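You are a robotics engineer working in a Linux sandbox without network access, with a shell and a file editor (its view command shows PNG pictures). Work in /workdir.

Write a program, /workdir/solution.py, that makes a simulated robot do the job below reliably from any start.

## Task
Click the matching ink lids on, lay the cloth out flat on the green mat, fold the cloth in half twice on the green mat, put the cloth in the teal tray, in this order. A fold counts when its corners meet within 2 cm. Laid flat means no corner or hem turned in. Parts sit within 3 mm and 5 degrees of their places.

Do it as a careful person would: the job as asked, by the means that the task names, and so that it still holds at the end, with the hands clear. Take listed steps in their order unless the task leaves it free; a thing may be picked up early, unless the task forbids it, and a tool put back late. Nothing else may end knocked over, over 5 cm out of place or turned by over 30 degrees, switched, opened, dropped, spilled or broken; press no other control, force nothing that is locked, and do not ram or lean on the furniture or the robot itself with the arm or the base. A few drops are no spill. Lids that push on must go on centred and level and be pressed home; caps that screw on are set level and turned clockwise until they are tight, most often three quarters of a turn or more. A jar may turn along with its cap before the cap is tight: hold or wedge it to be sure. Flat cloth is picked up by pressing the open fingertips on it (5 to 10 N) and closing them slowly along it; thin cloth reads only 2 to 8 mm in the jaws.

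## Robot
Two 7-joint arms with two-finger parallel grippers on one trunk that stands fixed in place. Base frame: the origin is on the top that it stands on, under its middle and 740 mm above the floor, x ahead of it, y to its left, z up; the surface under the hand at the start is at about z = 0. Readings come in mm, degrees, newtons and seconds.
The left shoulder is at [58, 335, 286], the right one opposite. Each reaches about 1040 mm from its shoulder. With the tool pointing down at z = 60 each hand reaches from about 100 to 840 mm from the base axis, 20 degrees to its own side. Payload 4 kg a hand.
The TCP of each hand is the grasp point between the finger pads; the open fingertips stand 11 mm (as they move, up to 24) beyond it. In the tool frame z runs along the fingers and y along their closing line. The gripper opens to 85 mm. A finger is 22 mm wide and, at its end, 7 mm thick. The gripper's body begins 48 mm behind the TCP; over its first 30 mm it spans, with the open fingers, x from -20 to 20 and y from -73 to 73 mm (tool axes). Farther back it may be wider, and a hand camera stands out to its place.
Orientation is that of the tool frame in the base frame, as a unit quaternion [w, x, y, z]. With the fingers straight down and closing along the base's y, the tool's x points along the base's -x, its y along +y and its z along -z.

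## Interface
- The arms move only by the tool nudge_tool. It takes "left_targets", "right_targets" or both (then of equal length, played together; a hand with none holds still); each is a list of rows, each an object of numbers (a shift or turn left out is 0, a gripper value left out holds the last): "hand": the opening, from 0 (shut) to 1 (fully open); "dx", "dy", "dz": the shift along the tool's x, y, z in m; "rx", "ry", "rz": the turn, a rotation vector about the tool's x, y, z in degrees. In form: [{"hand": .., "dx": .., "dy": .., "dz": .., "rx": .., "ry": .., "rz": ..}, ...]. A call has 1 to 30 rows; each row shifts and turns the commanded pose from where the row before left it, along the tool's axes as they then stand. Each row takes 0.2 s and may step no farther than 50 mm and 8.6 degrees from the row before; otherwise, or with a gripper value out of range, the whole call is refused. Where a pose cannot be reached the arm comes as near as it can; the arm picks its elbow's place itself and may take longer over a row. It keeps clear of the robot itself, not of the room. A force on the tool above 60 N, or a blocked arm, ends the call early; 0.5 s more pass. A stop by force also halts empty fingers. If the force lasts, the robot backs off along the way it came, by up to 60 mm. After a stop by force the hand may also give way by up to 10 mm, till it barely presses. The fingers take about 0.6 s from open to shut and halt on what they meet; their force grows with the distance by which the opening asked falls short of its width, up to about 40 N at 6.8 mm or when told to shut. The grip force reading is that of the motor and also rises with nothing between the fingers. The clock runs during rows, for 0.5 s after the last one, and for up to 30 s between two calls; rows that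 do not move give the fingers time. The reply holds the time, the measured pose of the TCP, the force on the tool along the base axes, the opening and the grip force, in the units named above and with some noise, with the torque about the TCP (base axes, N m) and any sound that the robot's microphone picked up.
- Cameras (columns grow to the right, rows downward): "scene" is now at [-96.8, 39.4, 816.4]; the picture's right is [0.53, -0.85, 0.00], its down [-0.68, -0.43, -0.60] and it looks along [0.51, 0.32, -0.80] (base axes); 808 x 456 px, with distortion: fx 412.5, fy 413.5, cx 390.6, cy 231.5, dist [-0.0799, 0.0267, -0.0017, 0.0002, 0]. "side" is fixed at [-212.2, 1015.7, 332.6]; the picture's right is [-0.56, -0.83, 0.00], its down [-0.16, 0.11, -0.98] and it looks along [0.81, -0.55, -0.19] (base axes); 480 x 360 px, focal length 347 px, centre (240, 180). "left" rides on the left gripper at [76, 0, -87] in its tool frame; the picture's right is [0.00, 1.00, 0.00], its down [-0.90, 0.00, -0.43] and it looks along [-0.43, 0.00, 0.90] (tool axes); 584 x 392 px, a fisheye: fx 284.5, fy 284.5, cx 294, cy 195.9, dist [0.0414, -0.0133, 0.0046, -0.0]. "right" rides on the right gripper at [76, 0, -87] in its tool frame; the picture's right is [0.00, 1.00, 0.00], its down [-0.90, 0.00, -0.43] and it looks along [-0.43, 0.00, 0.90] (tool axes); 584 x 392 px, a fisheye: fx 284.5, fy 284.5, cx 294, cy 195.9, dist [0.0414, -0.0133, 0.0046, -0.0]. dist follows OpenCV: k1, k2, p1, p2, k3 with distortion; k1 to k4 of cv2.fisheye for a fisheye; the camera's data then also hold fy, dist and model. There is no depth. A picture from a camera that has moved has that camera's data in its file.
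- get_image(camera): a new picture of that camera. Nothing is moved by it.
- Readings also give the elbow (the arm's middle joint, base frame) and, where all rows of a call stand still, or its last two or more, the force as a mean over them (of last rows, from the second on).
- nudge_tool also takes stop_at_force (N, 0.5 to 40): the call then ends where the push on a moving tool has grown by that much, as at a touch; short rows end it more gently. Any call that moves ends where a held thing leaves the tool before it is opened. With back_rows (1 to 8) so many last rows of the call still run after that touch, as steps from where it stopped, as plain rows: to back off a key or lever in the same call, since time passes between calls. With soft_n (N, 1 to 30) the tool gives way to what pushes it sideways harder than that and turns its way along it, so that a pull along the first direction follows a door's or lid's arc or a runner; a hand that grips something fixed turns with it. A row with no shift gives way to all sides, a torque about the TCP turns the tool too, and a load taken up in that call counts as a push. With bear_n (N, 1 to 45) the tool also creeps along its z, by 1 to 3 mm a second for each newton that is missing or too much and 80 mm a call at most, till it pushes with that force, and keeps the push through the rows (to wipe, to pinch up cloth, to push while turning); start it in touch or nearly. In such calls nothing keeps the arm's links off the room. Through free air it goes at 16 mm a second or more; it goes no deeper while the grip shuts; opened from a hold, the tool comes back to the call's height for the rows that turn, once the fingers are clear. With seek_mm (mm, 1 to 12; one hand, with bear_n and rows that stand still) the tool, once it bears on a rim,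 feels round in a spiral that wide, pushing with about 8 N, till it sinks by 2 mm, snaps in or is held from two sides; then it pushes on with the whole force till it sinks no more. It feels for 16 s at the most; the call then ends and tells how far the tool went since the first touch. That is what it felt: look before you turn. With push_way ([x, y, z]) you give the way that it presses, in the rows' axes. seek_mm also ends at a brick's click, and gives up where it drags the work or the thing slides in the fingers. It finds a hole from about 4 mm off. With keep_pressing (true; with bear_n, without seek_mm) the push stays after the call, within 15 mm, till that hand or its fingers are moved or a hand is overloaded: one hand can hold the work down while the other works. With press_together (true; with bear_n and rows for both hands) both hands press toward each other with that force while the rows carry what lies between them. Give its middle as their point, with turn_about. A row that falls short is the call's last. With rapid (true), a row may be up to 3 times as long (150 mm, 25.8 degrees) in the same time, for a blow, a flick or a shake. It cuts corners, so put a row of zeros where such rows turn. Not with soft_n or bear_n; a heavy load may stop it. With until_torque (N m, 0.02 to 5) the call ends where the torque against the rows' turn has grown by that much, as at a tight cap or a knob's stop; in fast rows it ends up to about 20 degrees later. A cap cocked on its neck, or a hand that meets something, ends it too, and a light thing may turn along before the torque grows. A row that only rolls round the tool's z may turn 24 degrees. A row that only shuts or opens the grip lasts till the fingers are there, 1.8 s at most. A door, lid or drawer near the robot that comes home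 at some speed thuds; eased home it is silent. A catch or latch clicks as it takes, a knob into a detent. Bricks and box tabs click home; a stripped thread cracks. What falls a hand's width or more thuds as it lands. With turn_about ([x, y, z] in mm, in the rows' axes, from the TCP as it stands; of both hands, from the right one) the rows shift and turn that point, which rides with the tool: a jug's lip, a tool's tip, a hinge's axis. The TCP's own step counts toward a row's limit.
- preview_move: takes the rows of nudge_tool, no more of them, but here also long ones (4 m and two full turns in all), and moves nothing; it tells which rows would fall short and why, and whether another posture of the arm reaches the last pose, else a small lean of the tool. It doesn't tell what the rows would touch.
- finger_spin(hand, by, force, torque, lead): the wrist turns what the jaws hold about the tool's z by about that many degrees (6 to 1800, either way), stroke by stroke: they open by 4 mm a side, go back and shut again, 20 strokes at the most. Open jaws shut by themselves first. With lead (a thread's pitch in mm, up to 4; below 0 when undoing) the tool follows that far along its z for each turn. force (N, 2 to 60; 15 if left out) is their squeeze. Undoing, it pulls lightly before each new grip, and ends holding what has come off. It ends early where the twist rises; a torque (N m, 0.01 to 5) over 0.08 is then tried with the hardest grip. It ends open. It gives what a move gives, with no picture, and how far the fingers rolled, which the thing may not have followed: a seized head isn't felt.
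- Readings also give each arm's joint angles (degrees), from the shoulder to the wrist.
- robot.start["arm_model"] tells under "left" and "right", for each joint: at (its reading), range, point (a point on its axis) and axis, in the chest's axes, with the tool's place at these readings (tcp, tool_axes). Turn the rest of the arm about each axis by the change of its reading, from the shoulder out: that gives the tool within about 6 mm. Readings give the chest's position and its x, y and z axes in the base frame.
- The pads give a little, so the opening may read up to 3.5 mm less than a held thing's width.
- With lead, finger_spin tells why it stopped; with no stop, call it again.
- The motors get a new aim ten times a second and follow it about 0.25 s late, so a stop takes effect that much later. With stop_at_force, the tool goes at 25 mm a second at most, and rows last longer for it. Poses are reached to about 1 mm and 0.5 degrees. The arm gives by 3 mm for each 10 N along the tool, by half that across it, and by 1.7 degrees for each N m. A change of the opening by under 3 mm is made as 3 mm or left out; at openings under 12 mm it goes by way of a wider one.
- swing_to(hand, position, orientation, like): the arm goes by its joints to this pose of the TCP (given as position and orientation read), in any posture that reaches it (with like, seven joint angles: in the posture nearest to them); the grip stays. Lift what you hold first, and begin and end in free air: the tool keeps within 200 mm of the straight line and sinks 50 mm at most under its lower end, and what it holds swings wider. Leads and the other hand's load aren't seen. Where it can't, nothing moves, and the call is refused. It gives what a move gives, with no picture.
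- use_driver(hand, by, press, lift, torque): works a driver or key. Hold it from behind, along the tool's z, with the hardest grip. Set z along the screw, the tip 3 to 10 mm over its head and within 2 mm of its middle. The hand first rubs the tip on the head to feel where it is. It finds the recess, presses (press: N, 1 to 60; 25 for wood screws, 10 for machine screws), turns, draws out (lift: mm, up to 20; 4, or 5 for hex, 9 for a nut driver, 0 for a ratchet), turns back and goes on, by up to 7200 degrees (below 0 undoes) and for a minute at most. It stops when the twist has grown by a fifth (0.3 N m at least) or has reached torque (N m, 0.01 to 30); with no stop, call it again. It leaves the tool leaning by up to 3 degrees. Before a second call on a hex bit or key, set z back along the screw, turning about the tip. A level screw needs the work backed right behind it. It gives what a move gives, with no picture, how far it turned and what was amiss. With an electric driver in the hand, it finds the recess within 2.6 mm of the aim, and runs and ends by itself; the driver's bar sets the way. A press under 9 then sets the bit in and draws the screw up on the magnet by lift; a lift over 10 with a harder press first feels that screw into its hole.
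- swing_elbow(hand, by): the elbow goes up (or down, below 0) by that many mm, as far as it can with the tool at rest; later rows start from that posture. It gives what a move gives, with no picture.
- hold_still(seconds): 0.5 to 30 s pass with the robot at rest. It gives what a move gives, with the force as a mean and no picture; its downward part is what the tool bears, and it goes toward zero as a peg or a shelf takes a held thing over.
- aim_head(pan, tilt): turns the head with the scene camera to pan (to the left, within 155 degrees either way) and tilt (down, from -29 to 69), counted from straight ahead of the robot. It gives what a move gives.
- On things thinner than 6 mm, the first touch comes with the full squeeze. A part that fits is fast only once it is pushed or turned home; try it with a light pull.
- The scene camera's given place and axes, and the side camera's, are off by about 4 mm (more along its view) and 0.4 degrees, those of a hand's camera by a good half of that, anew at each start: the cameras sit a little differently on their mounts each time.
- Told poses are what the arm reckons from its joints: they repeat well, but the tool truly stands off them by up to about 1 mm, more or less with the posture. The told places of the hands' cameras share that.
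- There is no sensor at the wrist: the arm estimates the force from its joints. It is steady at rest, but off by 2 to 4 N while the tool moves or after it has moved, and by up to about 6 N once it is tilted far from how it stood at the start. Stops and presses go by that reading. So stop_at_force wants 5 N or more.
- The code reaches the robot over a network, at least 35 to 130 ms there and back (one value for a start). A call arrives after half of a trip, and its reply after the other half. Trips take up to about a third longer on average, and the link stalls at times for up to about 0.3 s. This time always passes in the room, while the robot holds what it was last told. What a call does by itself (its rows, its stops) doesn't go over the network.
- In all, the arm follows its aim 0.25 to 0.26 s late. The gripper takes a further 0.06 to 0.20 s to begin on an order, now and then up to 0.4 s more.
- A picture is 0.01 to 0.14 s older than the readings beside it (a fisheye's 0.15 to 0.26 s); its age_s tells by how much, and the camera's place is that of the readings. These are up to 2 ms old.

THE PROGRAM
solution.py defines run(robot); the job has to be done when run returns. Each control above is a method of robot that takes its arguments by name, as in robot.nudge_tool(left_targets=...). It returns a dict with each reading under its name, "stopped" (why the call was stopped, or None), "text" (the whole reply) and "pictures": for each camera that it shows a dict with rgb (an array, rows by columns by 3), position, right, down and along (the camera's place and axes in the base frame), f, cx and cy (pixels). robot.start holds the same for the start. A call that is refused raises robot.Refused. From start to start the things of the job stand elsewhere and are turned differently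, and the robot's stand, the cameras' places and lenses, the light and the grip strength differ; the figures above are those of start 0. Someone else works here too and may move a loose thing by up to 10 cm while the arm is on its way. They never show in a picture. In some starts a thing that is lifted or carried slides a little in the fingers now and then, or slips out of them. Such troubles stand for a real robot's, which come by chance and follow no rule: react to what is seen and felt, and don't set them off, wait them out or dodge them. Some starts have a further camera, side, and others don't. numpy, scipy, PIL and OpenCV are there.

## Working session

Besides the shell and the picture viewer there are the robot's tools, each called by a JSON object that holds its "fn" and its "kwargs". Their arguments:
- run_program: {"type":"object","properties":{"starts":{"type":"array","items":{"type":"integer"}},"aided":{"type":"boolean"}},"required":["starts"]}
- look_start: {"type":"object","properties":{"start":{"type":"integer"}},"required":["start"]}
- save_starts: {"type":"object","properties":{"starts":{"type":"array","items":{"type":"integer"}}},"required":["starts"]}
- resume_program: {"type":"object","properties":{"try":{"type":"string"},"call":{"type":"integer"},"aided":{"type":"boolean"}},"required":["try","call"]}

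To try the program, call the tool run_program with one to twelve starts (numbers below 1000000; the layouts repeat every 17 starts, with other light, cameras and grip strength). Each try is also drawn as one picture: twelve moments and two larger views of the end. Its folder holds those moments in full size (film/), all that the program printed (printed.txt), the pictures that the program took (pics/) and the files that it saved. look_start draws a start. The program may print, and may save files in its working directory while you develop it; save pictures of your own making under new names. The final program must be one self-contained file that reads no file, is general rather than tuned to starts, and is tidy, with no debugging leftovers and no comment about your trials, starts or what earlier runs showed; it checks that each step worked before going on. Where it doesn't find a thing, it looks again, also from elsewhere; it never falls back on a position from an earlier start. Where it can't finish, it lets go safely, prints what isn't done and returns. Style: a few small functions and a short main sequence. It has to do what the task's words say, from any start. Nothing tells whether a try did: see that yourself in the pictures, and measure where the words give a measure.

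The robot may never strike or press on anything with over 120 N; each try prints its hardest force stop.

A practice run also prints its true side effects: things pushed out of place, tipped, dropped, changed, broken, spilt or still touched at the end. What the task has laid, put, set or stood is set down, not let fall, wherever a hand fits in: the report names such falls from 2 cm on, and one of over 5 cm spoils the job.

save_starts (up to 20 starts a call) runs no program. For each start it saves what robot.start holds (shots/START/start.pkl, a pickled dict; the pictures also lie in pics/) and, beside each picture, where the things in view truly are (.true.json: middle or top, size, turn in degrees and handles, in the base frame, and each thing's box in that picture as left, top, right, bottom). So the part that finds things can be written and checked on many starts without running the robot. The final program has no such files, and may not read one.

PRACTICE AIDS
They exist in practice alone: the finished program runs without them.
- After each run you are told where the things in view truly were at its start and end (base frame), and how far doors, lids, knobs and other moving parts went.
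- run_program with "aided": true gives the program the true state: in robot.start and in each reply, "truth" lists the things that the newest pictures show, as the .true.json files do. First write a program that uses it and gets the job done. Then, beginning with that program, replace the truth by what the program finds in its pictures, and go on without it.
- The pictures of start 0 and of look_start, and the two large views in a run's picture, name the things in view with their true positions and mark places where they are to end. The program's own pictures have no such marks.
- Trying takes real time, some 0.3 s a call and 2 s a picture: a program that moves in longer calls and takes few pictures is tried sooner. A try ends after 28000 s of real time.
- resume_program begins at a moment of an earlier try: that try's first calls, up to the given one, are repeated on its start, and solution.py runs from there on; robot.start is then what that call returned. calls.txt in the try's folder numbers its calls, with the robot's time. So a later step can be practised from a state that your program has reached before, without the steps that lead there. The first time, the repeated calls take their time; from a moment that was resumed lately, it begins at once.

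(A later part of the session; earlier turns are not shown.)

```bash
cd /workdir; cat dev/cloth.py
```

```text
# ---------------------------------------------------------------- looking round

CAMERA = (76, 0, -87)                        # a hand's camera, in the tool frame
PARKED = pose((330, -200), 220, 20)          # where the right hand waits
CLOTH = np.array([275., 312.])               # the cloth's sides, mm


def look_down(arms, xy, yaw, height):
    """A picture from the left hand's camera that has xy in the middle of its clear part."""
    for tilt in range(10, 60, 2):
        eye = np.r_[xy - height * np.tan(np.radians(tilt - 9.5)) * way(yaw), height]
        p = np.r_[eye - attitude(yaw, tilt).apply(CAMERA), yaw, tilt, 0]
        if reaches(L, p):
            break
    arms.raise_elbows()
    arms.insist({L: (p, 85), R: (PARKED, 85)})
    return arms.look(L)


def find_green(arms, name, z, sides):
    """Find the mat or the tray from afar, then measure it from above."""
    for aside in (0, 120, -120):
        far = look_down(arms, way(45) * 850 + way(135) * aside, 45, 450)
        for picture in (far, None):
            rough = green_thing(picture or arms.look('scene'), (750, 600), z, sides)
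            close = rough and green_thing(look_down(arms, rough.middle, rough.yaw, 470), rough.middle, z, sides)
            if close:
                return close
    raise Trouble(f'the {name} cannot be found')


def find_cloth(arms, mat, near, height=470, z=4):
    """Look for the cloth near a place, then elsewhere, till it is seen whole."""
    for xy in (near, mat.middle, mat.at(-300, -130), mat.at(0, -230), mat.at(-500, -100)):
        for _ in range(2):
            view = View(look_down(arms, xy, mat.yaw, height), xy, 300, z, 1.5)
            mask = cloth_mask(view, mat)
            if mask is None:
                break
            cloth = Cloth(view, mask)
            log('   cloth', mat.own(cloth.middle), f'{100 * cloth.area / CLOTH.prod():.0f}', cloth.whole, mat.own(cloth.corners()))  #DBG
            if cloth.whole and gap(cloth.middle, xy) < 120:
                return cloth
            xy, height = cloth.middle, 500
    raise Trouble('the cloth cannot be found')


# ---------------------------------------------------------------- the block of ink pads

def find_block(arms, near):
    for aside in (0, 60, -60):
        ink = ink_things(look_down(arms, near + aside * way(135), 45, 400), LID_ON_PAD[1][1])
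        if ink:
            return Frame(ink.middle, ink.yaw, BLOCK)
    raise Trouble('the block of ink pads cannot be found')


def move_block(arms, block, goal):
    """Take the block by its long sides and set it down with its middle at goal, turned as it was."""
    for _ in range(4):
        yaw = 20 + wrap(block.yaw - 20, 180)
        tilt = min(over(L, xy, 0, yaw)[4] for xy in (block.middle, goal))
        at = lambda xy, z, opening: (over(L, xy, z - sink(opening), yaw, tilt), opening)
        arms.go(L, at(block.middle, 70, 85))
        if arms.go(L, at(block.middle, 40, 85)) and arms.go(L, at(block.middle, 4, 85), step=5, stop_at_force=10):
            arms.go(L, at(block.middle, 3, 58), at(block.middle, 3, 58))
            arms.go(L, (arms.aim[L], 0))
            held = arms.aim[L]
            shift = np.r_[goal - block.middle, 0, 0, 0, 0]
            if abs(arms.opening(L) - BLOCK[1]) < 6:
                arms.go(L, held + [0, 0, 8, 0, 0, 0], held + shift + [0, 0, 8, 0, 0, 0], step=20)
                arms.go(L, raised(arms.aim[L] - [0, 0, 11, 0, 0, 0], 0), step=2, stop_at_force=10)
        arms.go(L, (arms.aim[L], 85))
        arms.go(L, raised(arms.aim[L], 100))
        block = find_block(arms, goal)
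        if gap(block.middle, goal) < 12:
            return block
    raise Trouble('the block of ink pads could not be moved')


def clear_mat(arms, mat, block, cloth):
    """If the block stands on the mat, set it beside it; returns where the block is then."""
    if mat.outside(rectangle(block.middle, block.yaw, *BLOCK)).min() > 5:
        return block
    spots = [mat.at(-mat.size[0] / 2 - a, b) for a in (125, 165) for b in (80, 110, 50)]
    return move_block(arms, block, max(spots, key=lambda xy: min(Frame(xy, block.yaw, BLOCK).outside(cloth.outline).min(), 50)))


# ---------------------------------------------------------------- handling cloth

PRESS = 8                                    # how far the fingertips are aimed into what they press on, mm
THICKNESS = 1.7                              # of one layer, mm
WALL = -325                                  # the hands stay to the left of this, in the mat's axes


def sink(opening):
    """How much higher the fingertips stand when open than when shut."""
    return 13 * (opening / 85) ** 2.4


def over(hand, xy, z, yaw, tilt=0, roll=0):
    """The pose with the shut fingertips' lowest edge at xy, z, as near that tilt as the arm reaches."""
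    poses = (pose(xy, z + 11 * abs(np.sin(np.radians(t))), yaw, t, roll) for t in sorted(range(-60, 75), key=lambda t: abs(t - tilt)))
    return next((p for p in poses if reaches(hand, p)), pose(xy, z, yaw, 30))


def leaning(hand, xy, z, yaw, opening=0, least=0, toward=None):
    """The goal with the fingertips at xy, z, the tool leaning away from the shoulder as far as the reach asks."""
    axis = np.r_[way((45 if least else heading(xy - SHOULDER[hand][:2])) - 90), 0]
    for lean in range(least, 80):
        turn = Rotation.from_rotvec(axis * lean, degrees=True) * attitude(yaw, 0)
        low = np.abs(turn.as_matrix()[2, :2]) @ (11, opening / 2 + 6)
        turned, pitch, roll = turn.as_euler('ZYX', degrees=True)
        p = pose(xy, z + low - sink(opening), turned, -pitch, wrap(roll - 180))
        if np.linalg.norm(wrist(hand, p)) <= REACH[1]:
            break
    return p, opening


class Grip:
    """The fingertips of one hand on the cloth: where they meet, with which yaw and tilt, and from which opening."""

    def __init__(self, hand, xy, yaw, tilt=0, opening=50, floor=2):
        self.hand, self.xy, self.yaw, self.opening, self.floor = hand, xy, yaw, opening, floor
        self.tilt = over(hand, xy, floor - 15, yaw, tilt)[4]

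    def at(self, z, opening=0, shift=0, roll=0):
        """The goal that has the fingertips so high above the floor, and shifted so far."""
        return over(self.hand, self.xy + shift, self.floor + z - sink(opening), self.yaw, self.tilt, roll), opening

    def closing(self, share, z=-PRESS):
        """The goal with this share of the opening left."""
        return self.at(z, share * self.opening if share > 0.25 else 0)


class Hook(Grip):
    """A grip across a hem: the inner finger stands on the cloth, the outer one pushes the hem up against it."""

    def __init__(self, hand, hem, out, yaw, bite, layers):
        tilt = over(hand, hem, -15, yaw)[4]
        super().__init__(hand, hem - bite * out, yaw, tilt, bite + 9, 2 + layers * THICKNESS / 2)
        self.out, self.step = out, layers * THICKNESS * np.sign(out @ way(yaw - 90))

    def closing(self, share, z=-PRESS):
        width = share * self.opening
        roll = np.clip(np.degrees(self.step / (width + 7)), -6, 6)
        return self.at(z, width if width > 12 else 0, width / 2 * self.out, roll)


def pinch(arms, grips):
    """Press the open fingertips on the cloth and close them along it; true if all hands hold cloth."""
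    at = lambda share, z=-PRESS: {g.hand: g.closing(share, z) for g in grips}
    if arms.halted(at(1, 110), at(1, 50)) or arms.halted(at(1, 14), at(1), step=25):
        return False
    log('NOTE', [arms.reading[g.hand + '_force'] for g in grips])  #DBG
    arms.move(*map(at, np.linspace(0.9, 0, 10)))
    log('GRIP', [(arms.opening(g.hand), g.tilt) for g in grips])  #DBG
    return holds_cloth(arms, grips)


def holds_cloth(arms, grips):
    return all(1 < arms.opening(g.hand) < 20 for g in grips)


def unpinch(arms, grips):
    """Undo a pinch: press down, open the fingertips along the cloth and lift them."""
    stages = [{g.hand: g.closing(share) for g in grips} for share in np.linspace(0.3, 1, 8)]
    if not arms.halted({g.hand: g.closing(0) for g in grips}, step=15):
        arms.insist(stages[0])
        arms.move(*stages[1:])
    let_go(arms, [g.hand for g in grips], grips[0].opening)


def let_go(arms, hands, opening):
    arms.insist({hand: (arms.aim[hand], opening) for hand in hands})
    arms.insist({hand: raised(arms.aim[hand], 130) for hand in hands}, step=30)


def drag(arms, mat, strokes):
    """Slide the cloth under the shut fingertips; strokes has a start and a shift for each hand used."""
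    grips = {}
    for hand, (start, shift) in strokes.items():
        yaw = mat.yaw if len(strokes) > 1 else heading(start - SHOULDER[hand][:2])
        grips[Grip(hand, start, yaw, over(hand, start + shift, -4, yaw)[4], floor=0)] = shift
    at = lambda share, z: {g.hand: g.at(z + 2 * (mat.outside(g.xy + share * shift) < 5), 0, share * shift) for g, shift in grips.items()}
    if not (arms.halted(at(0, 110), at(0, 45)) or arms.halted(at(0, 8), at(0, -0.5), step=20)):
        arms.move(*(at(share, -0.5) for share in (0.25, 0.5, 0.75, 1)), step=10)
    arms.insist({hand: raised(arms.aim[hand], 80) for hand in strokes})


# ---------------------------------------------------------------- laying the cloth out

def off_block(xy, yaw, block):
    """The place nearest xy at which the open fingers don't touch the block."""
    while block.outside(rectangle(xy, yaw, 22, 66)).min() < 6:
        xy = xy + 2 * unit(xy - block.at(np.clip(block.own(xy)[0], -80, 80), 0))
    return xy


def facing(cloth, mat, ends):
    """The way that a side of the cloth faces, as the nearest of the mat's own axes."""
    out = way(heading(ends[1] - ends[0]) + 90)
    a, b = mat.axes @ out * np.sign(out @ (np.mean(ends, 0) - cloth.middle))
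    return np.array([np.sign(a), 0] if abs(a) > abs(b) else [0, np.sign(b)])


def clear_grip(mat, block, hand, xy, yaw, tilt):
    """A grip near xy that keeps the fingers off the block and the wrist off the wall."""
    a, b = mat.own(off_block(xy, yaw, block))
    xy = mat.at(a, max(b, WALL))
    for turn in np.linspace(wrap(yaw - mat.yaw), 0, 10):
        grip = Grip(hand, xy, mat.yaw + turn, tilt, P['opening'], 2 * (mat.outside(xy) < 0))
        if mat.own((wrist(hand, grip.at(0)[0]) + SHOULDER[hand])[:2])[1] > WALL - 1:
            break
    return grip


def spread(arms, mat, block, ends, out, span):
    """Take the cloth at the ends of a side, let it hang and draw it out flat the way that side faces.

    A side that runs along the mat is drawn across the mat; one that runs across it, along the free table beside it.
    """
    along = np.abs(out[::-1])
    ends = dict(zip((R, L), sorted(ends, key=lambda xy: mat.own(xy) @ along)))
    turn = wrap(heading(ends[L] - ends[R]) - heading(along @ mat.axes))
    lane = np.clip(mat.own(rectangle(block.middle, block.yaw, *BLOCK))[:, 1].min() - 175, -180, -140)
    finish = {(0, 1): (span / 2 - 145, 165), (0, -1): (span / 2 - 145, -190), (-1, 0): (-520, lane), (1, 0): (-230, lane)}[tuple(out)]
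    place = lambda hand, back, span: mat.at(*(finish - back * out + (1 if hand == L else -1) * span / 2 * along))
    yaws = {R: mat.yaw, L: mat.yaw + 45 * along[1]}
    tilts = {hand: over(hand, place(hand, 0, span), -10, yaws[hand], 15 * along[0])[4] for hand in yaws}
    grips = [clear_grip(mat, block, hand, xy, yaws[hand] + turn, min(tilts[hand], P['tilt'])) for hand, xy in ends.items()]
    hang = lambda back, z, span: {hand: over(hand, place(hand, back, span), z, yaws[hand], tilts[hand]) for hand in yaws}
    if not pinch(arms, grips):
        return let_go(arms, yaws, 50)
    slack = min(max(gap(*ends.values()), 170), span)
    apart = (slack - gap(*ends.values())) / 2 * unit(ends[L] - ends[R])
    arms.move({g.hand: g.at(130, 0, apart if g.hand == L else -apart) for g in grips}, step=35)
    arms.insist(hang(200, 325, slack), hang(320, 325, slack), step=35)
    if not arms.move(hang(320, 325, span), step=4, stop_at_force=7):
        span = gap(arms.tip(L), arms.tip(R)) - 25
    log('SPAN', span)  #DBG
    arms.raise_elbows()
    arms.insist(hang(300, 270, span), hang(90, 55, span), hang(0, 12, span), step=30)
    unpinch(arms, [Grip(hand, place(hand, 0, span), yaws[hand], tilts[hand], P['release'], 2 * (out[1] > 0)) for hand in yaws])


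def best_side(cloth, mat, last):
    """The side to take next: with square corners, in reach, and not the one that was just held."""
    corners = cloth.corners()

    def merit(ends):
        out = facing(cloth, mat, ends)
        reach = min(over(R, xy, -10, mat.yaw)[4] for xy in ends) <= 55 and mat.own(ends)[:, 1].min() > WALL - 30
        worth = sum(map(cloth.squareness, ends)) + 0.15 * abs(out[1]) - 0.3 * (out @ last > 0) + 2 * reach
        log('   side', out, np.array([cloth.squareness(e) * 100 for e in ends]), gap(*ends), round(worth, 2))  #DBG
        return worth

    return max((corners[[i - 1, i]] for i in range(4)), key=merit)


def flat_frame(cloth, mat):
    """The rectangle that the cloth would cover if its straight hems stayed where they are."""
    def misfit(p):
        outside = Frame(p[:2], p[2], size).outside(cloth.outline[::3])
        return np.sum(np.maximum(outside - 2, 0) / 3 - 1 / (1 + (outside / 4) ** 2))

    around = Frame.round(cloth.outline, mat.yaw)
    size = CLOTH if around.size[0] < 296 else CLOTH[::-1]
    fits = [optimize.minimize(misfit, np.r_[around.at(*(size - around.size) / 2 * sign), around.yaw], method='Powell')
            for sign in product((-1, 1), repeat=2)]
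    best = min(fits, key=lambda fit: fit.fun).x
    return Frame(best[:2], best[2], size)


def flaws(cloth, frame):
    """Where the outline falls short of the flat cloth's: by how much, the place and the way out; worst first."""
    found = []
    for a, b in product((-1, 0, 1), repeat=2):
        if a or b:
            ideal, outward = frame.at(*frame.size / 2 * (a, b)), unit(np.array([a, b]) @ frame.axes)
            edge = cloth.outline[gap(cloth.outline, ideal).argmin()]
            found.append(((ideal - edge) @ outward - 3 * abs(a * b), edge, outward))
    return sorted(found, key=lambda flaw: -flaw[0])


def lies_flat(cloth):
    """Whether the outline is four straight hems of their full lengths."""
    corners = cloth.corners()
    sides = gap(corners, np.roll(corners, 1, 0))
    short = min((np.tile(size, 2) - sides).max() for size in (CLOTH, CLOTH[::-1]))
    bent = max(abs(cv2.pointPolygonTest(np.float32(corners), tuple(map(float, xy)), True)) for xy in cloth.outline[::3])
    log('   flat?', sides, short, bent)  #DBG
    return short < 14 and bent < 11


def place_for(frame, mat):
    """Where on the mat the flat cloth belongs: at its near right corner, which both hands reach best."""
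    return Frame(mat.at(*(frame.size - mat.size) / 2 + (22, 20)), mat.yaw, frame.size)


def in_place(cloth, mat):
    own = mat.own(cloth.corners())
    return mat.outside(cloth.outline).max() < -5 and np.sort(own[:, 0])[1] < -145


def pull_onto_mat(arms, mat, cloth, frame):
    """Pull the cloth to its place by the side that faces that way; a hem tucked under behind rolls out."""
    goal = place_for(frame, mat)
    a, b = mat.own(goal.middle) - mat.own(frame.middle)
    if abs(b) > 0.7 * abs(a) or abs(a) < 15:
        places = {hand: (frame.size / 2 - 18) * (end, np.sign(b)) for hand, end in ((R, -1), (L, 1))}
        tips = {hand: cloth.outline[gap(cloth.outline, frame.at(*place * 1.2)).argmin()] for hand, place in places.items()}
        drag(arms, mat, {hand: (cloth.within(tips[hand], 22), goal.at(*place) - frame.at(*place)) for hand, place in places.items()})
    else:
        edge = cloth.outline[gap(cloth.outline, frame.at(np.sign(a) * frame.size[0] / 2, 0)).argmin()]
        drag(arms, mat, {L: (cloth.within(edge, 14), np.array([a, b]) @ mat.axes)})


def smooth(arms, mat, cloth):
    """Pull the cloth to its place and stroke out what falls short, for as long as that helps."""
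    worst = np.inf
    for _ in range(P['rounds']):
        flat = lies_flat(cloth)
        if cloth.area < 0.62 * CLOTH.prod() or mat.outside(cloth.middle) > 0 or flat and in_place(cloth, mat):
            break
        frame = flat_frame(cloth, mat)
        found = flaws(cloth, frame)
        log('FLAWS', mat.own(frame.middle), frame.yaw - mat.yaw, frame.size, [(round(f[0]), frame.own(frame.middle + f[2]).round().astype(int).tolist()) for f in found])  #DBG
        if flat or gap(frame.middle, place_for(frame, mat).middle) > 40:
            pull_onto_mat(arms, mat, cloth, frame)
        elif found[0][0] > worst - 2:
            break
        else:
            worst = found[0][0]
            for short, edge, outward in found[:2]:
                if short > max(5, worst / 2):
                    drag(arms, mat, {L: (edge - 14 * outward, (short + 6) * outward)})
        cloth = find_cloth(arms, mat, mat.middle)
    return cloth


def lay_flat(arms, mat, block, cloth):
    out = np.zeros(2)
    for _ in range(P['passes']):
        if cloth.area < 0.42 * CLOTH.prod():
            side = cloth.horns()
            ends, span = [cloth.within(end, 22) for end in side], 230
            out = facing(cloth, mat, side)
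        else:
            side = best_side(cloth, mat, out)
            out = facing(cloth, mat, side)
            along = unit(side[1] - side[0])
            inward = way(heading(along) + 90)
            ends = side + P['inset'] * inward + [18 * along, -18 * along]
            span = CLOTH[int(gap(*side) > 290)] - 36 - P['slack']
        log('PASS', out, [mat.own(e).round().tolist() for e in ends])  #DBG
        spread(arms, mat, block, ends, out, span)
        cloth = smooth(arms, mat, find_cloth(arms, mat, mat.at(-10, 50 * out[1]) if out[1] else mat.at(-390, -170)))
        if lies_flat(cloth) and in_place(cloth, mat):
            return cloth
    raise Trouble('the cloth does not lie flat')


# ---------------------------------------------------------------- folding

def peek(arms, what):  #DBG
    if P.get('peek'): arms.look('side'); report(arms, 'PEEK ' + what)  #DBG


def report(arms, what):  #DBG
    if 'cloth' not in arms.truth: return log(what)  #DBG
    k, m = np.array(arms.truth['cloth']['own_corners'], float), Frame(np.array(arms.truth['green mat']['top'][:2]), 45, (380, 360))  #DBG
    d = gap(k[:, None], k[None]); pairs = min(((d[0, 1], d[2, 3]), (d[0, 3], d[1, 2])), key=max)  #DBG
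    log(what, np.c_[m.own(k[:, :2]), k[:, 2]].round().astype(int).tolist(), 'pairs', np.array(pairs).round(), 'all', round(d.max()), 'open', arms.truth['cloth']['lies_open'])  #DBG


def named_corners(cloth, mat):
    """The corners of the outline: near right, far right, far left, near left."""
    corners = cloth.corners()
    return np.roll(corners, -mat.own(corners).sum(1).argmin(), 0)


def turn_page(arms, hooks, goals, height, reach, brush):
    """Take a hem, turn it over to the goals like a page and brush it flat with the rear fingers."""
    if not pinch(arms, hooks):
        return let_go(arms, [h.hand for h in hooks], 45)
    ends = [goal + reach * h.out for h, goal in zip(hooks, goals)]
    arc = lambda share, z: {h.hand: leaning(h.hand, h.xy + share * (end - h.xy), height + z, h.yaw) for h, end in zip(hooks, ends)}
    on = lambda way, z, opening: {h.hand: leaning(h.hand, end - (way + opening / 2) * h.out, z, h.yaw, opening) for h, end in zip(hooks, ends)}
    arms.insist(arc(0.02, 25), arc(0.12, 52), arc(0.3, 70), arc(0.45, 66), arc(0.7, 38), arc(0.9, 10), arc(1, 0), step=17)
    peek(arms, 'end')  #DBG
    arms.insist(on(0, height, 20))
    arms.insist(on(0, brush, 55))
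    arms.move(on(55, brush, 55), step=8)
    arms.move(on(65, 90, 55))


def fold_first(arms, mat, cloth):
    """Turn the right hem onto the left one with both hands."""
    c = named_corners(cloth, mat)
    along = unit(c[1] + c[2] - c[0] - c[3])
    right, inset = way(heading(along) - 90), P['inset1'] * along
    hooks = [Hook(hand, hem, right, heading(along), P['bite1'], 1) for hand, hem in ((R, c[0] + inset), (L, c[1] - inset))]
    log('CORNERS', mat.own(c))  #DBG
    turn_page(arms, hooks, [c[3] + inset, c[2] - inset], 14, 47, P['brush1'])


def fold_second(arms, mat, strip):
    """Turn the far end of the strip onto the near one."""
    c = named_corners(strip, mat)
    along = unit(c[1] + c[2] - c[0] - c[3])
    aside = P['aside'] * way(heading(along) + 90)
    hook = Hook(L, (c[1] + c[2]) / 2 + aside, along, heading(along) - 90, P['bite2'], 2)
    log('CORNERS', mat.own(c))  #DBG
    turn_page(arms, [hook], [(c[0] + c[3]) / 2 + aside], 15, 43, P['brush2'])


def move_to_tray(arms, mat, tray, packet):
    """Take the packet by its four corners, let it hang and lay it in the tray along its diagonal."""
    frame = Frame.round(packet.outline, mat.yaw)
    corner, drop = named_corners(packet, mat)[3], np.hypot(*frame.size) - 10
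    hook = Hook(L, corner, way(frame.yaw + 135), frame.yaw + 45, P['bite3'], 4)
    out, end = way(tray.yaw + P['lay']), tray.at(*frame.size / 2 * (-1, 1))
    at = lambda back, z, opening=0: {L: leaning(L, end - back * out, z, tray.yaw + 45, opening)}
    log('CORNERS', mat.own(named_corners(packet, mat)))  #DBG
    if not pinch(arms, [hook]):
        return let_go(arms, [L], 60)
    peek(arms, 'hooked')  #DBG
    arms.insist({L: hook.at(50)}, {L: hook.at(drop + 25, 0, -30 * hook.out)}, at(140, drop + 35), step=28)
    peek(arms, 'hang')  #DBG
    arms.insist(at(140, drop - 25), at(95, 0.4 * drop), at(40, 12), step=15)
    arms.insist(at(32, 9, 20))
    arms.insist(at(22, 6, 45))
    arms.move(at(22, 50, 45), at(22, 120, 45), step=15)
```

```bash
cd /workdir; cat dev/table.py; cat dev/y4.py; cat dev/m1.py
```

```text
# ---------------------------------------------------------------- mat, tray and cloth in pictures

class Frame:
    """A level rectangle. Its own axes: a along yaw, b to the left of that."""

    def __init__(self, middle, yaw, size):
        self.middle, self.yaw, self.size = np.asarray(middle, float), yaw, np.asarray(size, float)
        self.axes = np.array([way(yaw), way(yaw + 90)])

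    @classmethod
    def round(cls, points, yaw):
        """The smallest rectangle round the points, its first axis within 45 degrees of yaw."""
        yaw += wrap(cv2.minAreaRect(np.float32(points))[2] - yaw, 90)
        own = points @ np.array([way(yaw), way(yaw + 90)]).T
        low, high = own.min(0), own.max(0)
        return cls((low + high) / 2 @ np.array([way(yaw), way(yaw + 90)]), yaw, high - low)

    def at(self, a, b):
        return self.middle + np.array([a, b]) @ self.axes

    def own(self, xy):
        return (xy - self.middle) @ self.axes.T

    def outside(self, xy):
        """How far points lie outside the rectangle; below 0 within it."""
        return (np.abs(self.own(xy)) - self.size / 2).max(-1)


def green_thing(picture, near, z, sides):
    """The green or teal rectangle with sides in that range whose top is at height z, or None."""
    view = View(picture, near, 450, z, 2.0)
    green = view.seen & (view.redness < -0.1) & (view.blueness > 1.3 * view.redness)
    for least in (21, 3):
        for part in view.blobs(view.tidied(green, 5, least), 3e3, 2e5):
            frame = Frame.round(view.xy[part], heading(view.xy[part].mean(0)))
            if sides[0] < frame.size.min() and frame.size.max() < sides[1]:
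                log('   green', frame.middle, frame.yaw, frame.size)  #DBG
                return frame


def cloth_mask(view, mat):
    """The largest pale patch on the table that has neither the wood's colour nor the mat's."""
    a, b = np.moveaxis(mat.own(view.xy), 2, 0)
    table = view.seen & (b < mat.size[1] / 2 + 20) & (b > -400) & (a < 440)
    chroma = np.dstack([view.redness, view.blueness])
    wood = np.median(chroma[table & view.coloured('wood')], 0)
    green = table & (view.redness < -0.15)
    green = np.median(chroma[green], 0) if green.sum() > 500 else wood - (0.6, -0.2)
    pale = table & (view.blueness > 0.6 * wood[1]) & (view.redness > 0.4 * green[0]) & (view.redness < wood[0] + 0.1)
    core = view.blobs(view.tidied(pale & (view.blueness < 0.15), 1, 25), 3000, 2e5)
    if not core:
        return None
    off = gap(chroma, np.median(chroma[core[0]], 0))
    mask = table & (off < np.minimum(0.6 * gap(chroma, wood), gap(chroma, green))) & (off < 0.3)
    labels, _ = ndimage.label(ndimage.binary_fill_holes(view.tidied(view.tidied(mask, 1, 5), 5, 9)))
    mask = labels == np.bincount(labels[core[0] & (labels > 0)], minlength=2).argmax()
    beyond = mat.outside(view.xy)
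    return mask & (beyond < -4) if (mask & (beyond > 0)).sum() * view.grain ** 2 < 600 else mask


class Cloth:
    """The outline of the cloth as seen from above."""

    def __init__(self, view, mask):
        self.view, self.mask = view, mask
        line = max(cv2.findContours(mask.astype(np.uint8), cv2.RETR_EXTERNAL, cv2.CHAIN_APPROX_NONE)[0], key=len)[:, 0]
        self.outline = view.xy[line[:, 1], line[:, 0]]
        self.middle, self.area = view.xy[mask].mean(0), mask.sum() * view.grain ** 2
        self.whole = not (ndimage.binary_dilation(mask, iterations=3) & ~ndimage.binary_erosion(view.seen)).any()

    def within(self, tip, depth):
        """The place on the cloth so far in from a tip of its outline."""
        near = self.view.xy[self.mask & (gap(self.view.xy, tip) < 45)]
        return tip + depth * unit(near.mean(0) - tip)

    def squareness(self, tip):
        """How well the outline at a tip matches a square corner, from 0 to 1."""
        inward = heading(self.within(tip, 1) - tip)
        rays = self.view.xy - (tip - 3 * way(inward))
        near = np.linalg.norm(rays, axis=2) < 70
        wedge = (rays @ way(inward - 45) > 0) & (rays @ way(inward + 45) > 0)
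        return (near & wedge & self.mask).sum() / (near & (wedge | self.mask)).sum()

    def corners(self):
        """The four points of the outline that span most, counterclockwise."""
        hull = cv2.approxPolyDP(cv2.convexHull(np.float32(self.outline)), 2, True)[:, 0]
        return np.array(max(combinations(hull, 4), key=lambda four: cv2.contourArea(np.array(four))), float)

    def horns(self):
        """The two tips on either side of the deepest bay of the outline."""
        ends = np.sort(cv2.convexHull(np.float32(self.outline), returnPoints=False)[:, 0])
        stretches = [self.outline.take(range(i, j + 1), 0, mode='wrap') for i, j in zip(ends, [*ends[1:], ends[0] + len(self.outline)])]
        depth = lambda s: np.abs((s - s[0]) @ way(heading(s[-1] - s[0]) + 90)).max()
        bay = max(stretches, key=lambda s: depth(s) + min(gap(s[0], s[-1]) - 130, 0))
        return bay[[0, -1]]


P = dict(peek=True)
def true_corners(arms):
    return np.array(arms.truth['cloth']['own_corners'], float)[:, :2]

def by_place(mat, k):
    own = mat.own(k)
    return k[[(own @ s).argmax() for s in ((-1, -1), (1, -1), (1, 1), (-1, 1))]]

def fold_first(arms, mat, c):
    near, far = (c[0] + c[3]) / 2, (c[1] + c[2]) / 2
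    along = unit(far - near)
    grips = [Grip(R, near + 20 * along, heading(along), 0, 50), Grip(L, far - 14 * along, heading(along), 0, 50)]
    span, drop = gap(grips[0].xy, grips[1].xy), gap(c[0], c[3]) / 2 - 25
    if not pinch(arms, grips): return
    arms.look(L)
    def at(a, z, turn=90, opening=0, least=0):
        goals = {}
        for hand, side in ((R, -1), (L, 1)):
            xy = mat.at(a, 0) + side * span / 2 * way(mat.yaw + turn)
            goals[hand] = leaning(hand, xy, z, mat.yaw + turn, opening, least)
        return goals
    end = -178 + 25
    arms.insist({g.hand: g.at(drop + 35) for g in grips}, step=30)
    arms.insist(at(-30, drop + 35, 30), at(-30, drop + 35, 60), at(end + drop + 22, drop + 25), step=30)
    peek(arms, 'hang')
    arms.insist(at(end + drop + 15, drop + 8), at(end + drop - 25, drop - 10), at(end + 45, 50, least=30), at(end + 10, 16, least=45), at(end, 8, least=45), step=16)
    peek(arms, 'down')
    arms.insist(at(end, 8, opening=18, least=45))
    arms.insist(at(end - 22, 30, opening=18, least=45), at(end - 22, 120, opening=18, least=30), step=15)

def fold_second(arms, mat, c):
    right = unit(c[0] + c[1] - c[2] - c[3])
    along = way(heading(right) + 90)
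    bite = 42
    hooks = [Hook(R, c[0] + 20 * along, right, heading(along), bite, 1.2), Hook(L, c[1] - 16 * along, right, heading(along), bite, 1.2)]
    if not pinch(arms, hooks): return
    arms.look(L)
    length = 275
    drop = length - bite
    at = lambda x, z, opening=0, shift=0: {h.hand: (over(h.hand, h.xy + shift - (x - bite) * right, z - sink(opening), h.yaw, h.tilt), opening) for h in hooks}
    x0 = 70
    arms.insist(at(bite + 20, 80), at(bite + 100, 200), at(x0 + 20, drop + 25), at(x0 - 25, drop + 22), step=30)
    peek(arms, 'hang')
    arms.insist(at(x0 - 20, drop + 8), at(x0 + 25, drop - 12), at(x0 + length / 2 + 20, drop - length / 2 - 5), step=18)
    peek(arms, 'lower'); arms.look(L)
    k = np.array(arms.truth['cloth']['own_corners'], float); free = k[np.argsort(k[:, 2])[:2], :2].mean(0)
    shift = free - c[1]
    log('NOTE shift', mat.axes @ shift)
    arms.insist(at(length / 2 - 25, drop - length / 2 - 12, 0, shift), at(bite + 25, 45, 0, shift), at(bite, 12, 0, shift), step=18)
    peek(arms, 'end'); arms.look(L)
    arms.insist(at(bite - 8, 12, 20, shift)); arms.insist(at(bite - 22, 12, 48, shift)); arms.look(L)
    arms.insist(at(bite - 22, 60, 48, shift), at(bite - 22, 60, 0, shift)); peek(arms, 'open'); arms.look(L)
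    arms.insist(at(28, 35, 0, shift), at(16, 5, 0, shift), at(16, 60, 0, shift), step=10); arms.look(L)

def run(robot):
    global PRESS
    arms = Arms(robot); arms.look('scene')
    mat = Frame(np.array(arms.truth['green mat']['top'][:2]), 45, (380, 360))
    report(arms, 'STAGE')
    fold_first(arms, mat, by_place(mat, true_corners(arms)))
    strip = find_cloth(arms, mat, mat.at(-100, 0), 400, 6)
    report(arms, 'STAGE STRIP')
    fold_second(arms, mat, named_corners(strip, mat))
    packet = find_cloth(arms, mat, mat.at(-100, 0), 330, 8)
    report(arms, 'STAGE PACKET'); arms.look('side')


P = {}
def run(robot):
    arms = Arms(robot)
    pick = lambda *v: v[arms.rng.integers(len(v))]
    P.update(passes=5, rounds=6, inset=18, opening=46, slack=17, tilt=25, release=60, peek=True,
             inset1=pick(22, 36, 48), bite1=pick(28, 32), brush1=pick(11, 13), aside=pick(0, 12, 22), bite2=pick(33, 38), brush2=pick(13, 15), bite3=58, lay=pick(135, 122))
    P['show'] = ('inset1', 'bite1', 'brush1', 'aside', 'bite2', 'brush2', 'lay')
    log('PARAM', P)
    try:
        mat = find_green(arms, 'mat', 2, (300, 460))
        block = find_block(arms, mat.at(-260, 70))
        cloth = find_cloth(arms, mat, mat.at(-300, -130), 430, 8)
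        block = clear_mat(arms, mat, block, cloth)
        cloth = lay_flat(arms, mat, block, cloth)
        report(arms, 'STAGE FLAT')
        fold_first(arms, mat, cloth)
        strip = find_cloth(arms, mat, mat.at(-20, 70), 400, 6)
        report(arms, 'STAGE STRIP')
        arms.look('side')
        fold_second(arms, mat, strip)
        packet = find_cloth(arms, mat, mat.at(-90, 70), 330, 8)
        report(arms, 'STAGE PACKET')
        arms.look('scene')
        tray = green_thing(look_down(arms, mat.at(320, 40), mat.yaw, 400), mat.at(320, 40), 26, (170, 270))
        move_to_tray(arms, mat, tray, packet)
        look_down(arms, tray.middle, mat.yaw, 400)
        report(arms, 'STAGE TRAY')
    except Trouble as t:
        log('FAILED', t)
```

```bash
cd /workdir; cat dev/y5.py dev/seq.py dev/zoom.py dev/zc.py dev/tips.py dev/load.py; ls runs | tail -5; ls runs/062*/; cat runs/062*/log.txt | cut -c1-260
```

```text
P = dict(peek=True)
def run(robot):
    arms = Arms(robot); arms.look('scene')
    mat = Frame(np.array(arms.truth['green mat']['top'][:2]), 45, (380, 360))
    report(arms, 'STAGE')
    for b, a, press, opening in ((-5, -30, 8, 50), (80, -26, 20, 50), (-85, -24, 8, 50)):
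        g = Grip(L, mat.at(a, b), 45, 0, opening, 4)
        at = lambda share, z=-press: {L: g.closing(share, z)}
        arms.move(at(1, 110), at(1, 50)); arms.move(at(1, 14), at(1), step=25); arms.look(L); log('NOTE', arms.reading['left_force'])
        arms.insist(*map(at, (0.9, 0.8, 0.7, 0.6, 0.5))); arms.look(L)
        arms.insist(*map(at, (0.4, 0.3, 0.2, 0.1, 0))); arms.look(L); log('GRIP', arms.opening(L))
        arms.insist({L: g.at(25)}, step=20); arms.look(L); arms.look('side'); report(arms, 'PEEK')
        unpinch(arms, [g]); arms.look(L); report(arms, 'PEEK')
# python3 dev/seq.py SIZE run... : all looks of resumed runs (close left looks show the fingertips); prints the PEEK/STAGE/GRIP lines
import pickle,cv2,numpy as np,sys,glob,re
sys.path.insert(0,'/workdir/dev'); from geo import project
from top import top
S=int(sys.argv[1]); rows=[]
def crop(f):
    pic,truth,rd=pickle.load(open(f,'rb')); c=truth['cloth']
    if f.endswith(('left.pkl','right.pkl')):
        if pic['position'][2]>300: return cv2.resize(top(f,170,340/S),(S,S))
        im=pic['rgb'][:,:,::-1].copy(); uv=project(pic,np.array(c['own_corners'],float))
        for i,q in enumerate(uv):
            if np.all(np.abs(q)<2000): pt=tuple(q.round().astype(int).tolist()); cv2.circle(im,pt,1,(0,0,255),-1); cv2.putText(im,str(i),(pt[0]+4,pt[1]),0,0.35,(0,0,255),1)
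        im=cv2.resize(im[110:350,174:414] if pic['position'][2]<190 else im[0:392,98:490],(S,S),interpolation=cv2.INTER_CUBIC)
    else:
        uv=project(pic,np.array(c['own_corners']+[c['centre']],float)); m=uv[-1]
        rr=max(np.abs(uv-m).max()*1.3,55); s=S/(2*rr)
        im=cv2.warpAffine(pic['rgb'][:,:,::-1],np.array([[s,0,S/2-s*m[0]],[0,s,S/2-s*m[1]]]),(S,S),flags=cv2.INTER_CUBIC)
        for i,q in enumerate(uv[:4]):
            pt=tuple(((q-m)*s+S/2).astype(int).tolist()); cv2.circle(im,pt,2,(0,0,255),-1); cv2.putText(im,str(i),(pt[0]+4,pt[1]),0,0.45,(0,0,255),1)
    cv2.putText(im,f[5:8]+' '+f.split('look')[1][:-4],(4,14),0,0.45,(0,255,255),1); return im
n=1800//S
for r in sys.argv[2:]:
    d=glob.glob(f'runs/{r}*')[0]
    for l in open(d+'/log.txt'):
        if re.match('PEEK|STAGE|GRIP|FAILED|NOTE',l): print(l.rstrip().replace('np.float64','').replace(', ',','))
        elif 'stopped in' in l or 'leant' in l or 'short' in l: print(l[:8],l[l.index("['") if "['" in l else l.index('["'):][:170])
        elif 'resync' in l: print(l.rstrip())
    ims=[crop(f) for f in sorted(glob.glob(d+'/look*')) if not f.endswith('001_scene.pkl')]
    ims+=[ims[0]*0]*(-len(ims)%n); rows+=[np.hstack(ims[i:i+n]) for i in range(0,len(ims),n)]
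cv2.imwrite('/tmp/a.png',np.vstack(rows))
# python3 dev/zoom.py corner half size run_startN/look ... : contrast-stretched top view round a true corner
import sys,pickle,numpy as np,cv2
sys.path.insert(0,'/workdir/dev'); from geo import project
k,half,S=sys.argv[1],int(sys.argv[2]),int(sys.argv[3]); ims=[]
for a in sys.argv[4:]:
    r,s,n=a.split('/'); import glob; f=glob.glob(f'/workdir/runs/{r}_start{s}/look{int(n):03d}_*.pkl')[0]
    pic,truth,_=pickle.load(open(f,'rb')); cs=np.array(truth['cloth']['own_corners'],float)
    c=cs[int(k),:2] if k.isdigit() else cs[:,:2].mean(0) if k=='m' else np.array(truth['cloth']['centre'][:2],float)
    ax=np.array([[1,1],[-1,1]])/2**.5; t=np.linspace(half,-half,S); A,B=np.meshgrid(t,t,indexing='ij')
    xy=c+A[...,None]*ax[0]+B[...,None]*ax[1]; uv=project(pic,np.dstack([xy,np.full(A.shape,5.)]).reshape(-1,3)).reshape(S,S,2).astype('f')
    im=cv2.remap(pic['rgb'][:,:,::-1].copy(),uv[...,0],uv[...,1],cv2.INTER_CUBIC).astype(float)
    hi=np.percentile(im,99.5); im=(255*np.clip(im/hi,0,1)**2.2).astype(np.uint8)
    e=np.array(pic['position'])
    for i,q in enumerate(cs):
        q2=e[:2]+(q[:2]-e[:2])*(e[2]-5)/(e[2]-q[2]); p=((half-(q2-c)@ax.T)[::-1]*S/(2*half)).round().astype(int)
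        cv2.circle(im,p.tolist(),2,(0,0,255),-1); cv2.putText(im,f'{i}:{q[2]:.0f}',(p+[4,0]).tolist(),0,0.4,(0,0,255),1)
    cv2.putText(im,a,(4,14),0,0.45,(0,255,255),1); ims.append(im)
n=min(len(ims),1800//S); ims+=[ims[0]*0]*(-len(ims)%n)
cv2.imwrite('/tmp/a.png',np.vstack([np.hstack(ims[i:i+n]) for i in range(0,len(ims),n)]))
# python3 dev/zc.py SIZE radius_mm file:corner ... : zoom on true corners
import sys,pickle,cv2,numpy as np,glob
sys.path.insert(0,'/workdir/dev'); from geo import project
S=int(sys.argv[1]); Rm=float(sys.argv[2]); ims=[]
for spec in sys.argv[3:]:
    run,st,n,cs=spec.split(':'); f=glob.glob(f'runs/{run}_start{st}/look{int(n):03d}_*')[0]
    pic,truth,_=pickle.load(open(f,'rb')); k=np.array(truth['cloth']['own_corners'],float)
    for c in cs:
        q=k[int(c)]; uv=project(pic,np.vstack([k,q+Rm*np.array(pic['right'])])); m=uv[int(c)]; r=np.linalg.norm(uv[-1]-m); s=S/(2*r)
        im=cv2.warpAffine(pic['rgb'][:,:,::-1],np.array([[s,0,S/2-s*m[0]],[0,s,S/2-s*m[1]]]),(S,S),flags=cv2.INTER_CUBIC)
        for i,p in enumerate(uv[:4]):
            pt=tuple(((p-m)*s+S/2).astype(int).tolist()); cv2.circle(im,pt,2,(0,0,255),-1); cv2.putText(im,f'{i} z{k[i,2]:.0f}',(pt[0]+4,pt[1]),0,0.4,(0,0,255),1)
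        cv2.putText(im,f'{st}:{n}',(4,14),0,0.45,(0,255,255),1); ims.append(im)
n=1800//S; ims+=[ims[0]*0]*(-len(ims)%n)
cv2.imwrite('/tmp/a.png',np.vstack([np.hstack(ims[i:i+n]) for i in range(0,len(ims),n)]))
# python3 dev/tips.py run : the fingertip region of each left look
import sys,glob,pickle,cv2,numpy as np
ims=[]
for r in sys.argv[1:]:
  d=glob.glob(f'runs/{r}*')[0]
  for f in sorted(glob.glob(d+'/look*_left.pkl')):
    pic,truth,rd=pickle.load(open(f,'rb')); im=pic['rgb'][150:330,174:414,::-1].astype(float); im=(255*np.clip(im/np.percentile(im,99.5),0,1)**1.3).astype(np.uint8)
    im=cv2.resize(im,None,fx=1.05*1,fy=1.05,interpolation=cv2.INTER_CUBIC) if 0 else cv2.resize(im,(360,270),interpolation=cv2.INTER_CUBIC)
    cv2.putText(im,f"{f.split('look')[1][:3]} w{rd['left_grip_width']} F{rd['left_force'][2]}",(4,14),0,0.45,(0,255,255),1); ims.append(im)
ims+=[ims[0]*0]*(-len(ims)%5); cv2.imwrite('/tmp/a.png',np.vstack([np.hstack(ims[i:i+5]) for i in range(0,len(ims),5)]))
import os,glob,json,sys
os.chdir('/tmp')
exec(''.join(open('/workdir/dev/'+f).read() for f in ('core.py','vision.py','lids.py','table.py','cloth.py')))
os.chdir('/workdir')
058_start8
059_start8
060_start8
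061_start8
062_start8
calls.txt
film
film.png
log.txt
look001_scene.pkl
look004_left.pkl
look006_left.pkl
look008_left.pkl
look010_left.pkl
look011_side.pkl
look018_left.pkl
look021_left.pkl
look023_left.pkl
look025_left.pkl
look027_left.pkl
look028_side.pkl
look035_left.pkl
look038_left.pkl
look040_left.pkl
look042_left.pkl
look044_left.pkl
look045_side.pkl
look051_left.pkl
pics
printed.txt
solution.py
[1] picture scene [[581.0, 582.0, 6.0], [763.0, 377.0, 9.0], [766.0, 385.0, 7.0], [577.0, 585.0, 4.0]] 0.5 32.0
STAGE [[-10, 126, 6], [-26, -148, 9], [-18, -144, 7], [-11, 131, 4]] pairs [5.0, 9.0] all 279 open 0.5
[2] t=146.4 l n=7 p=[659.5, 474.6, 74.3, 44.9, -0.3, -0.0] F=[-1.0, 1.7, 1.0] w=49.9 gf=0.0 
[3] t=147.5 l n=3 p=[660.4, 474.5, 25.7, 44.9, 0.2, -0.1] F=[-4.1, -0.9, 16.0] w=50.7 gf=3.9 
[4] picture left [[582.0, 582.0, 6.0], [763.0, 377.0, 9.0], [766.0, 385.0, 7.0], [577.0, 585.0, 4.0]] 0.5 32.0
NOTE [-4.1, -0.9, 16.0]
[5] t=150.1 l n=5 p=[661.9, 475.9, 29.0, 44.8, 0.5, -0.3] F=[-1.1, 1.0, 14.5] w=24.6 gf=3.7 
[6] picture left [[600.0, 580.0, 4.0], [762.0, 392.0, 9.0], [765.0, 392.0, 7.0], [578.0, 585.0, 4.0]] 0.5 32.0
[7] t=156.7 l n=5 p=[663.9, 473.2, 29.3, 44.7, 0.7, -0.8] F=[2.2, -1.1, 11.5] w=3.9 gf=7.5 
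[8] picture left [[611.0, 577.0, 3.0], [761.0, 404.0, 10.0], [766.0, 392.0, 5.0], [578.0, 585.0, 5.0]] 0.5 31.0
GRIP 3.9
[9] t=158.3 l n=2 p=[658.7, 474.1, 52.6, 44.8, 0.1, 0.1] F=[0.2, 0.8, 0.3] w=2.3 gf=45.0 
[10] picture left [[607.0, 578.0, 4.0], [757.0, 417.0, 8.0], [766.0, 392.0, 6.0], [577.0, 585.0, 6.0]] 0.5 42.0
[11] picture side [[607.0, 578.0, 4.0], [757.0, 417.0, 8.0], [766.0, 392.0, 6.0], [577.0, 585.0, 6.0]] 0.5 42.0
PEEK [[6, 105, 4], [-2, -115, 8], [-13, -139, 6], [-11, 131, 6]] pairs [31.0, 27.0] all 270 open 0.5
[12] t=159.5 l n=3 p=[659.7, 475.9, 29.3, 44.8, 0.3, 0.0] F=[-3.4, 1.1, 14.7] w=2.3 gf=45.0 
[13] t=161.2 l n=1 p=[661.6, 474.7, 28.9, 44.8, 0.5, -0.1] F=[0.3, -0.1, 15.1] w=15.2 gf=0.0 
[14] t=164.2 l n=7 p=[662.1, 474.6, 24.6, 44.8, 0.5, -0.2] F=[0.0, 1.5, 12.7] w=51.9 gf=2.9 
[15] t=164.9 l n=1 p=[662.1, 474.6, 24.6, 44.8, 0.5, -0.2] F=[0.0, 1.4, 12.6] w=51.9 gf=3.1 
[16] t=166.0 l n=4 p=[658.3, 474.2, 87.8, 44.8, -0.0, 0.3] F=[-1.0, 0.8, 0.9] w=49.9 gf=0.0 ['stopped in row 3 (left hand): the held thing left the tool; the commanded pose is now the measured one']
   resync left [-1.0, -1.1, -42.2, -0.2, -0.0, 0.3]
[17] t=167.0 l n=2 p=[659.2, 475.2, 131.1, 44.8, 0.0, 0.1] F=[-0.1, 0.9, 2.3] w=49.9 gf=0.0 
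[18] picture left [[608.0, 578.0, 5.0], [755.0, 410.0, 9.0], [765.0, 392.0, 7.0], [577.0, 585.0, 6.0]] 0.5 32.0
PEEK [[6, 104, 5], [-8, -119, 9], [-14, -139, 7], [-11, 131, 6]] pairs [32.0, 21.0] all 269 open 0.5
[19] t=168.4 l n=4 p=[601.7, 538.1, 74.6, 44.8, -0.1, -0.2] F=[0.3, 1.7, 1.2] w=49.9 gf=0.0 
[20] t=170.3 l n=4 p=[603.9, 538.1, 25.2, 45.0, 0.3, 0.2] F=[-10.6, -5.3, 35.7] w=51.9 gf=10.0 
[21] picture left [[608.0, 578.0, 3.0], [755.0, 410.0, 9.0], [765.0, 392.0, 7.0], [577.0, 585.0, 3.0]] 0.5 32.0
NOTE [-10.6, -5.3, 35.7]
[22] t=173.2 l n=5 p=[607.6, 540.5, 28.7, 44.9, 1.0, -0.3] F=[-5.8, -1.2, 33.8] w=26.1 gf=7.7 
[23] picture left [[619.0, 574.0, 3.0], [756.0, 409.0, 9.0], [765.0, 391.0, 8.0], [580.0, 584.0, 5.0]] 0.5 31.0
[24] t=180.0 l n=5 p=[608.8, 540.8, 29.1, 44.9, 1.4, -0.6] F=[-2.2, 0.3, 32.0] w=7.4 gf=13.7 
[25] picture left [[625.0, 571.0, 3.0], [756.0, 409.0, 9.0], [765.0, 391.0, 8.0], [580.0, 583.0, 7.0]] 0.5 31.0
GRIP 7.4
[26] t=181.8 l n=3 p=[602.0, 538.8, 53.3, 44.9, 0.2, -0.2] F=[-0.6, 1.9, 0.5] w=2.3 gf=44.6 
[27] picture left [[616.0, 564.0, 13.0], [757.0, 408.0, 10.0], [766.0, 391.0, 7.0], [576.0, 584.0, 9.0]] 0.5 43.0
[28] picture side [[616.0, 564.0, 12.0], [757.0, 408.0, 10.0], [766.0, 391.0, 7.0], [576.0, 584.0, 9.0]] 0.5 43.0
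PEEK [[2, 88, 12], [-8, -122, 10], [-14, -140, 7], [-12, 131, 9]] pairs [45.0, 19.0] all 271 open 0.5
[29] t=183.0 l n=3 p=[602.9, 538.4, 29.3, 44.9, 0.3, -0.2] F=[-3.4, -1.1, 17.5] w=2.3 gf=44.8 
[30] t=184.9 l n=1 p=[604.7, 538.5, 29.1, 44.9, 0.7, -0.5] F=[-1.6, -0.8, 13.6] w=15.2 gf=0.1 
[31] t=188.5 l n=7 p=[604.4, 539.3, 25.1, 44.7, 0.7, -0.5] F=[-1.5, -0.5, 14.0] w=51.1 gf=2.9 
[32] t=189.2 l n=1 p=[604.4, 539.3, 25.1, 44.7, 0.7, -0.5] F=[-1.5, -0.5, 14.0] w=51.1 gf=2.5 
[33] t=190.3 l n=4 p=[601.8, 538.3, 88.8, 44.7, 0.1, -0.3] F=[-0.2, 1.5, 1.8] w=49.1 gf=0.1 ['stopped in row 3 (left hand): the held thing left the tool; the commanded pose is now the measured one']
   resync left [-0.2, 0.1, -41.2, -0.3, 0.1, -0.3]
[34] t=191.3 l n=2 p=[602.3, 537.8, 130.2, 45.0, -0.0, -0.1] F=[-0.4, 0.1, -0.2] w=49.5 gf=0.1 
[35] picture left [[603.0, 582.0, 3.0], [757.0, 408.0, 10.0], [765.0, 391.0, 7.0], [576.0, 585.0, 6.0]] 0.5 32.0
PEEK [[6, 110, 3], [-8, -122, 10], [-15, -139, 7], [-11, 132, 6]] pairs [27.0, 19.0] all 271 open 0.5
[36] t=193.3 l n=6 p=[720.5, 423.0, 74.6, 45.2, 0.1, 0.1] F=[1.2, -0.3, 0.1] w=49.5 gf=0.1 
[37] t=194.5 l n=3 p=[722.1, 422.9, 25.9, 45.2, 0.3, 0.0] F=[-4.1, 0.2, 12.7] w=49.9 gf=3.0 
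[38] picture left [[603.0, 582.0, 3.0], [758.0, 409.0, 4.0], [766.0, 391.0, 3.0], [576.0, 585.0, 6.0]] 0.5 32.0
NOTE [-4.1, 0.2, 12.7]
[39] t=196.3 l n=5 p=[723.1, 424.1, 29.0, 44.9, 0.5, -0.3] F=[-1.0, 0.1, 13.0] w=25.0 gf=3.6 
[40] picture left [[604.0, 583.0, 3.0], [752.0, 418.0, 6.0], [766.0, 392.0, 6.0], [576.0, 586.0, 6.0]] 0.5 31.0
[41] t=198.9 l n=5 p=[723.6, 423.6, 29.2, 45.0, 0.3, -0.4] F=[1.5, 0.4, 10.4] w=2.3 gf=45.2 
[42] picture left [[612.0, 589.0, 3.0], [746.0, 422.0, 4.0], [766.0, 392.0, 6.0], [576.0, 586.0, 6.0]] 0.5 27.0
GRIP 2.3
[43] t=200.1 l n=2 p=[720.0, 423.5, 53.0, 45.0, 0.1, -0.0] F=[1.1, 2.0, -0.4] w=2.3 gf=44.5 
[44] picture left [[612.0, 589.0, 3.0], [733.0, 432.0, 12.0], [765.0, 390.0, 10.0], [576.0, 586.0, 6.0]] 0.5 44.0
[45] picture side [[612.0, 589.0, 3.0], [733.0, 432.0, 13.0], [765.0, 390.0, 10.0], [576.0, 586.0, 6.0]] 0.5 44.0
PEEK [[17, 109, 3], [-8, -88, 13], [-16, -140, 10], [-11, 132, 6]] pairs [36.0, 53.0] all 272 open 0.5
[46] t=201.3 l n=3 p=[721.5, 423.4, 29.2, 45.0, 0.2, -0.1] F=[-3.8, 1.6, 12.3] w=2.3 gf=44.5 
[47] t=203.2 l n=1 p=[722.1, 423.0, 29.3, 44.9, 0.4, -0.3] F=[-1.7, -0.5, 12.1] w=15.2 gf=0.0 
[48] t=206.2 l n=7 p=[722.8, 423.4, 25.1, 45.0, 0.2, -0.4] F=[-0.9, -0.2, 13.2] w=51.5 gf=2.1 
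[49] t=207.0 l n=1 p=[722.8, 423.4, 25.1, 45.1, 0.2, -0.3] F=[-0.9, -0.2, 13.4] w=51.5 gf=2.2 
[50] t=208.3 l n=4 p=[720.2, 423.8, 130.6, 45.2, -0.0, -0.1] F=[-0.6, 0.7, 0.3] w=49.9 gf=0.0 
[51] picture left [[612.0, 589.0, 3.0], [759.0, 415.0, 6.0], [766.0, 389.0, 8.0], [576.0, 586.0, 6.0]] 0.5 27.0
PEEK [[17, 109, 3], [-2, -118, 6], [-16, -141, 8], [-11, 132, 6]] pairs [36.0, 27.0] all 274 open 0.5
```

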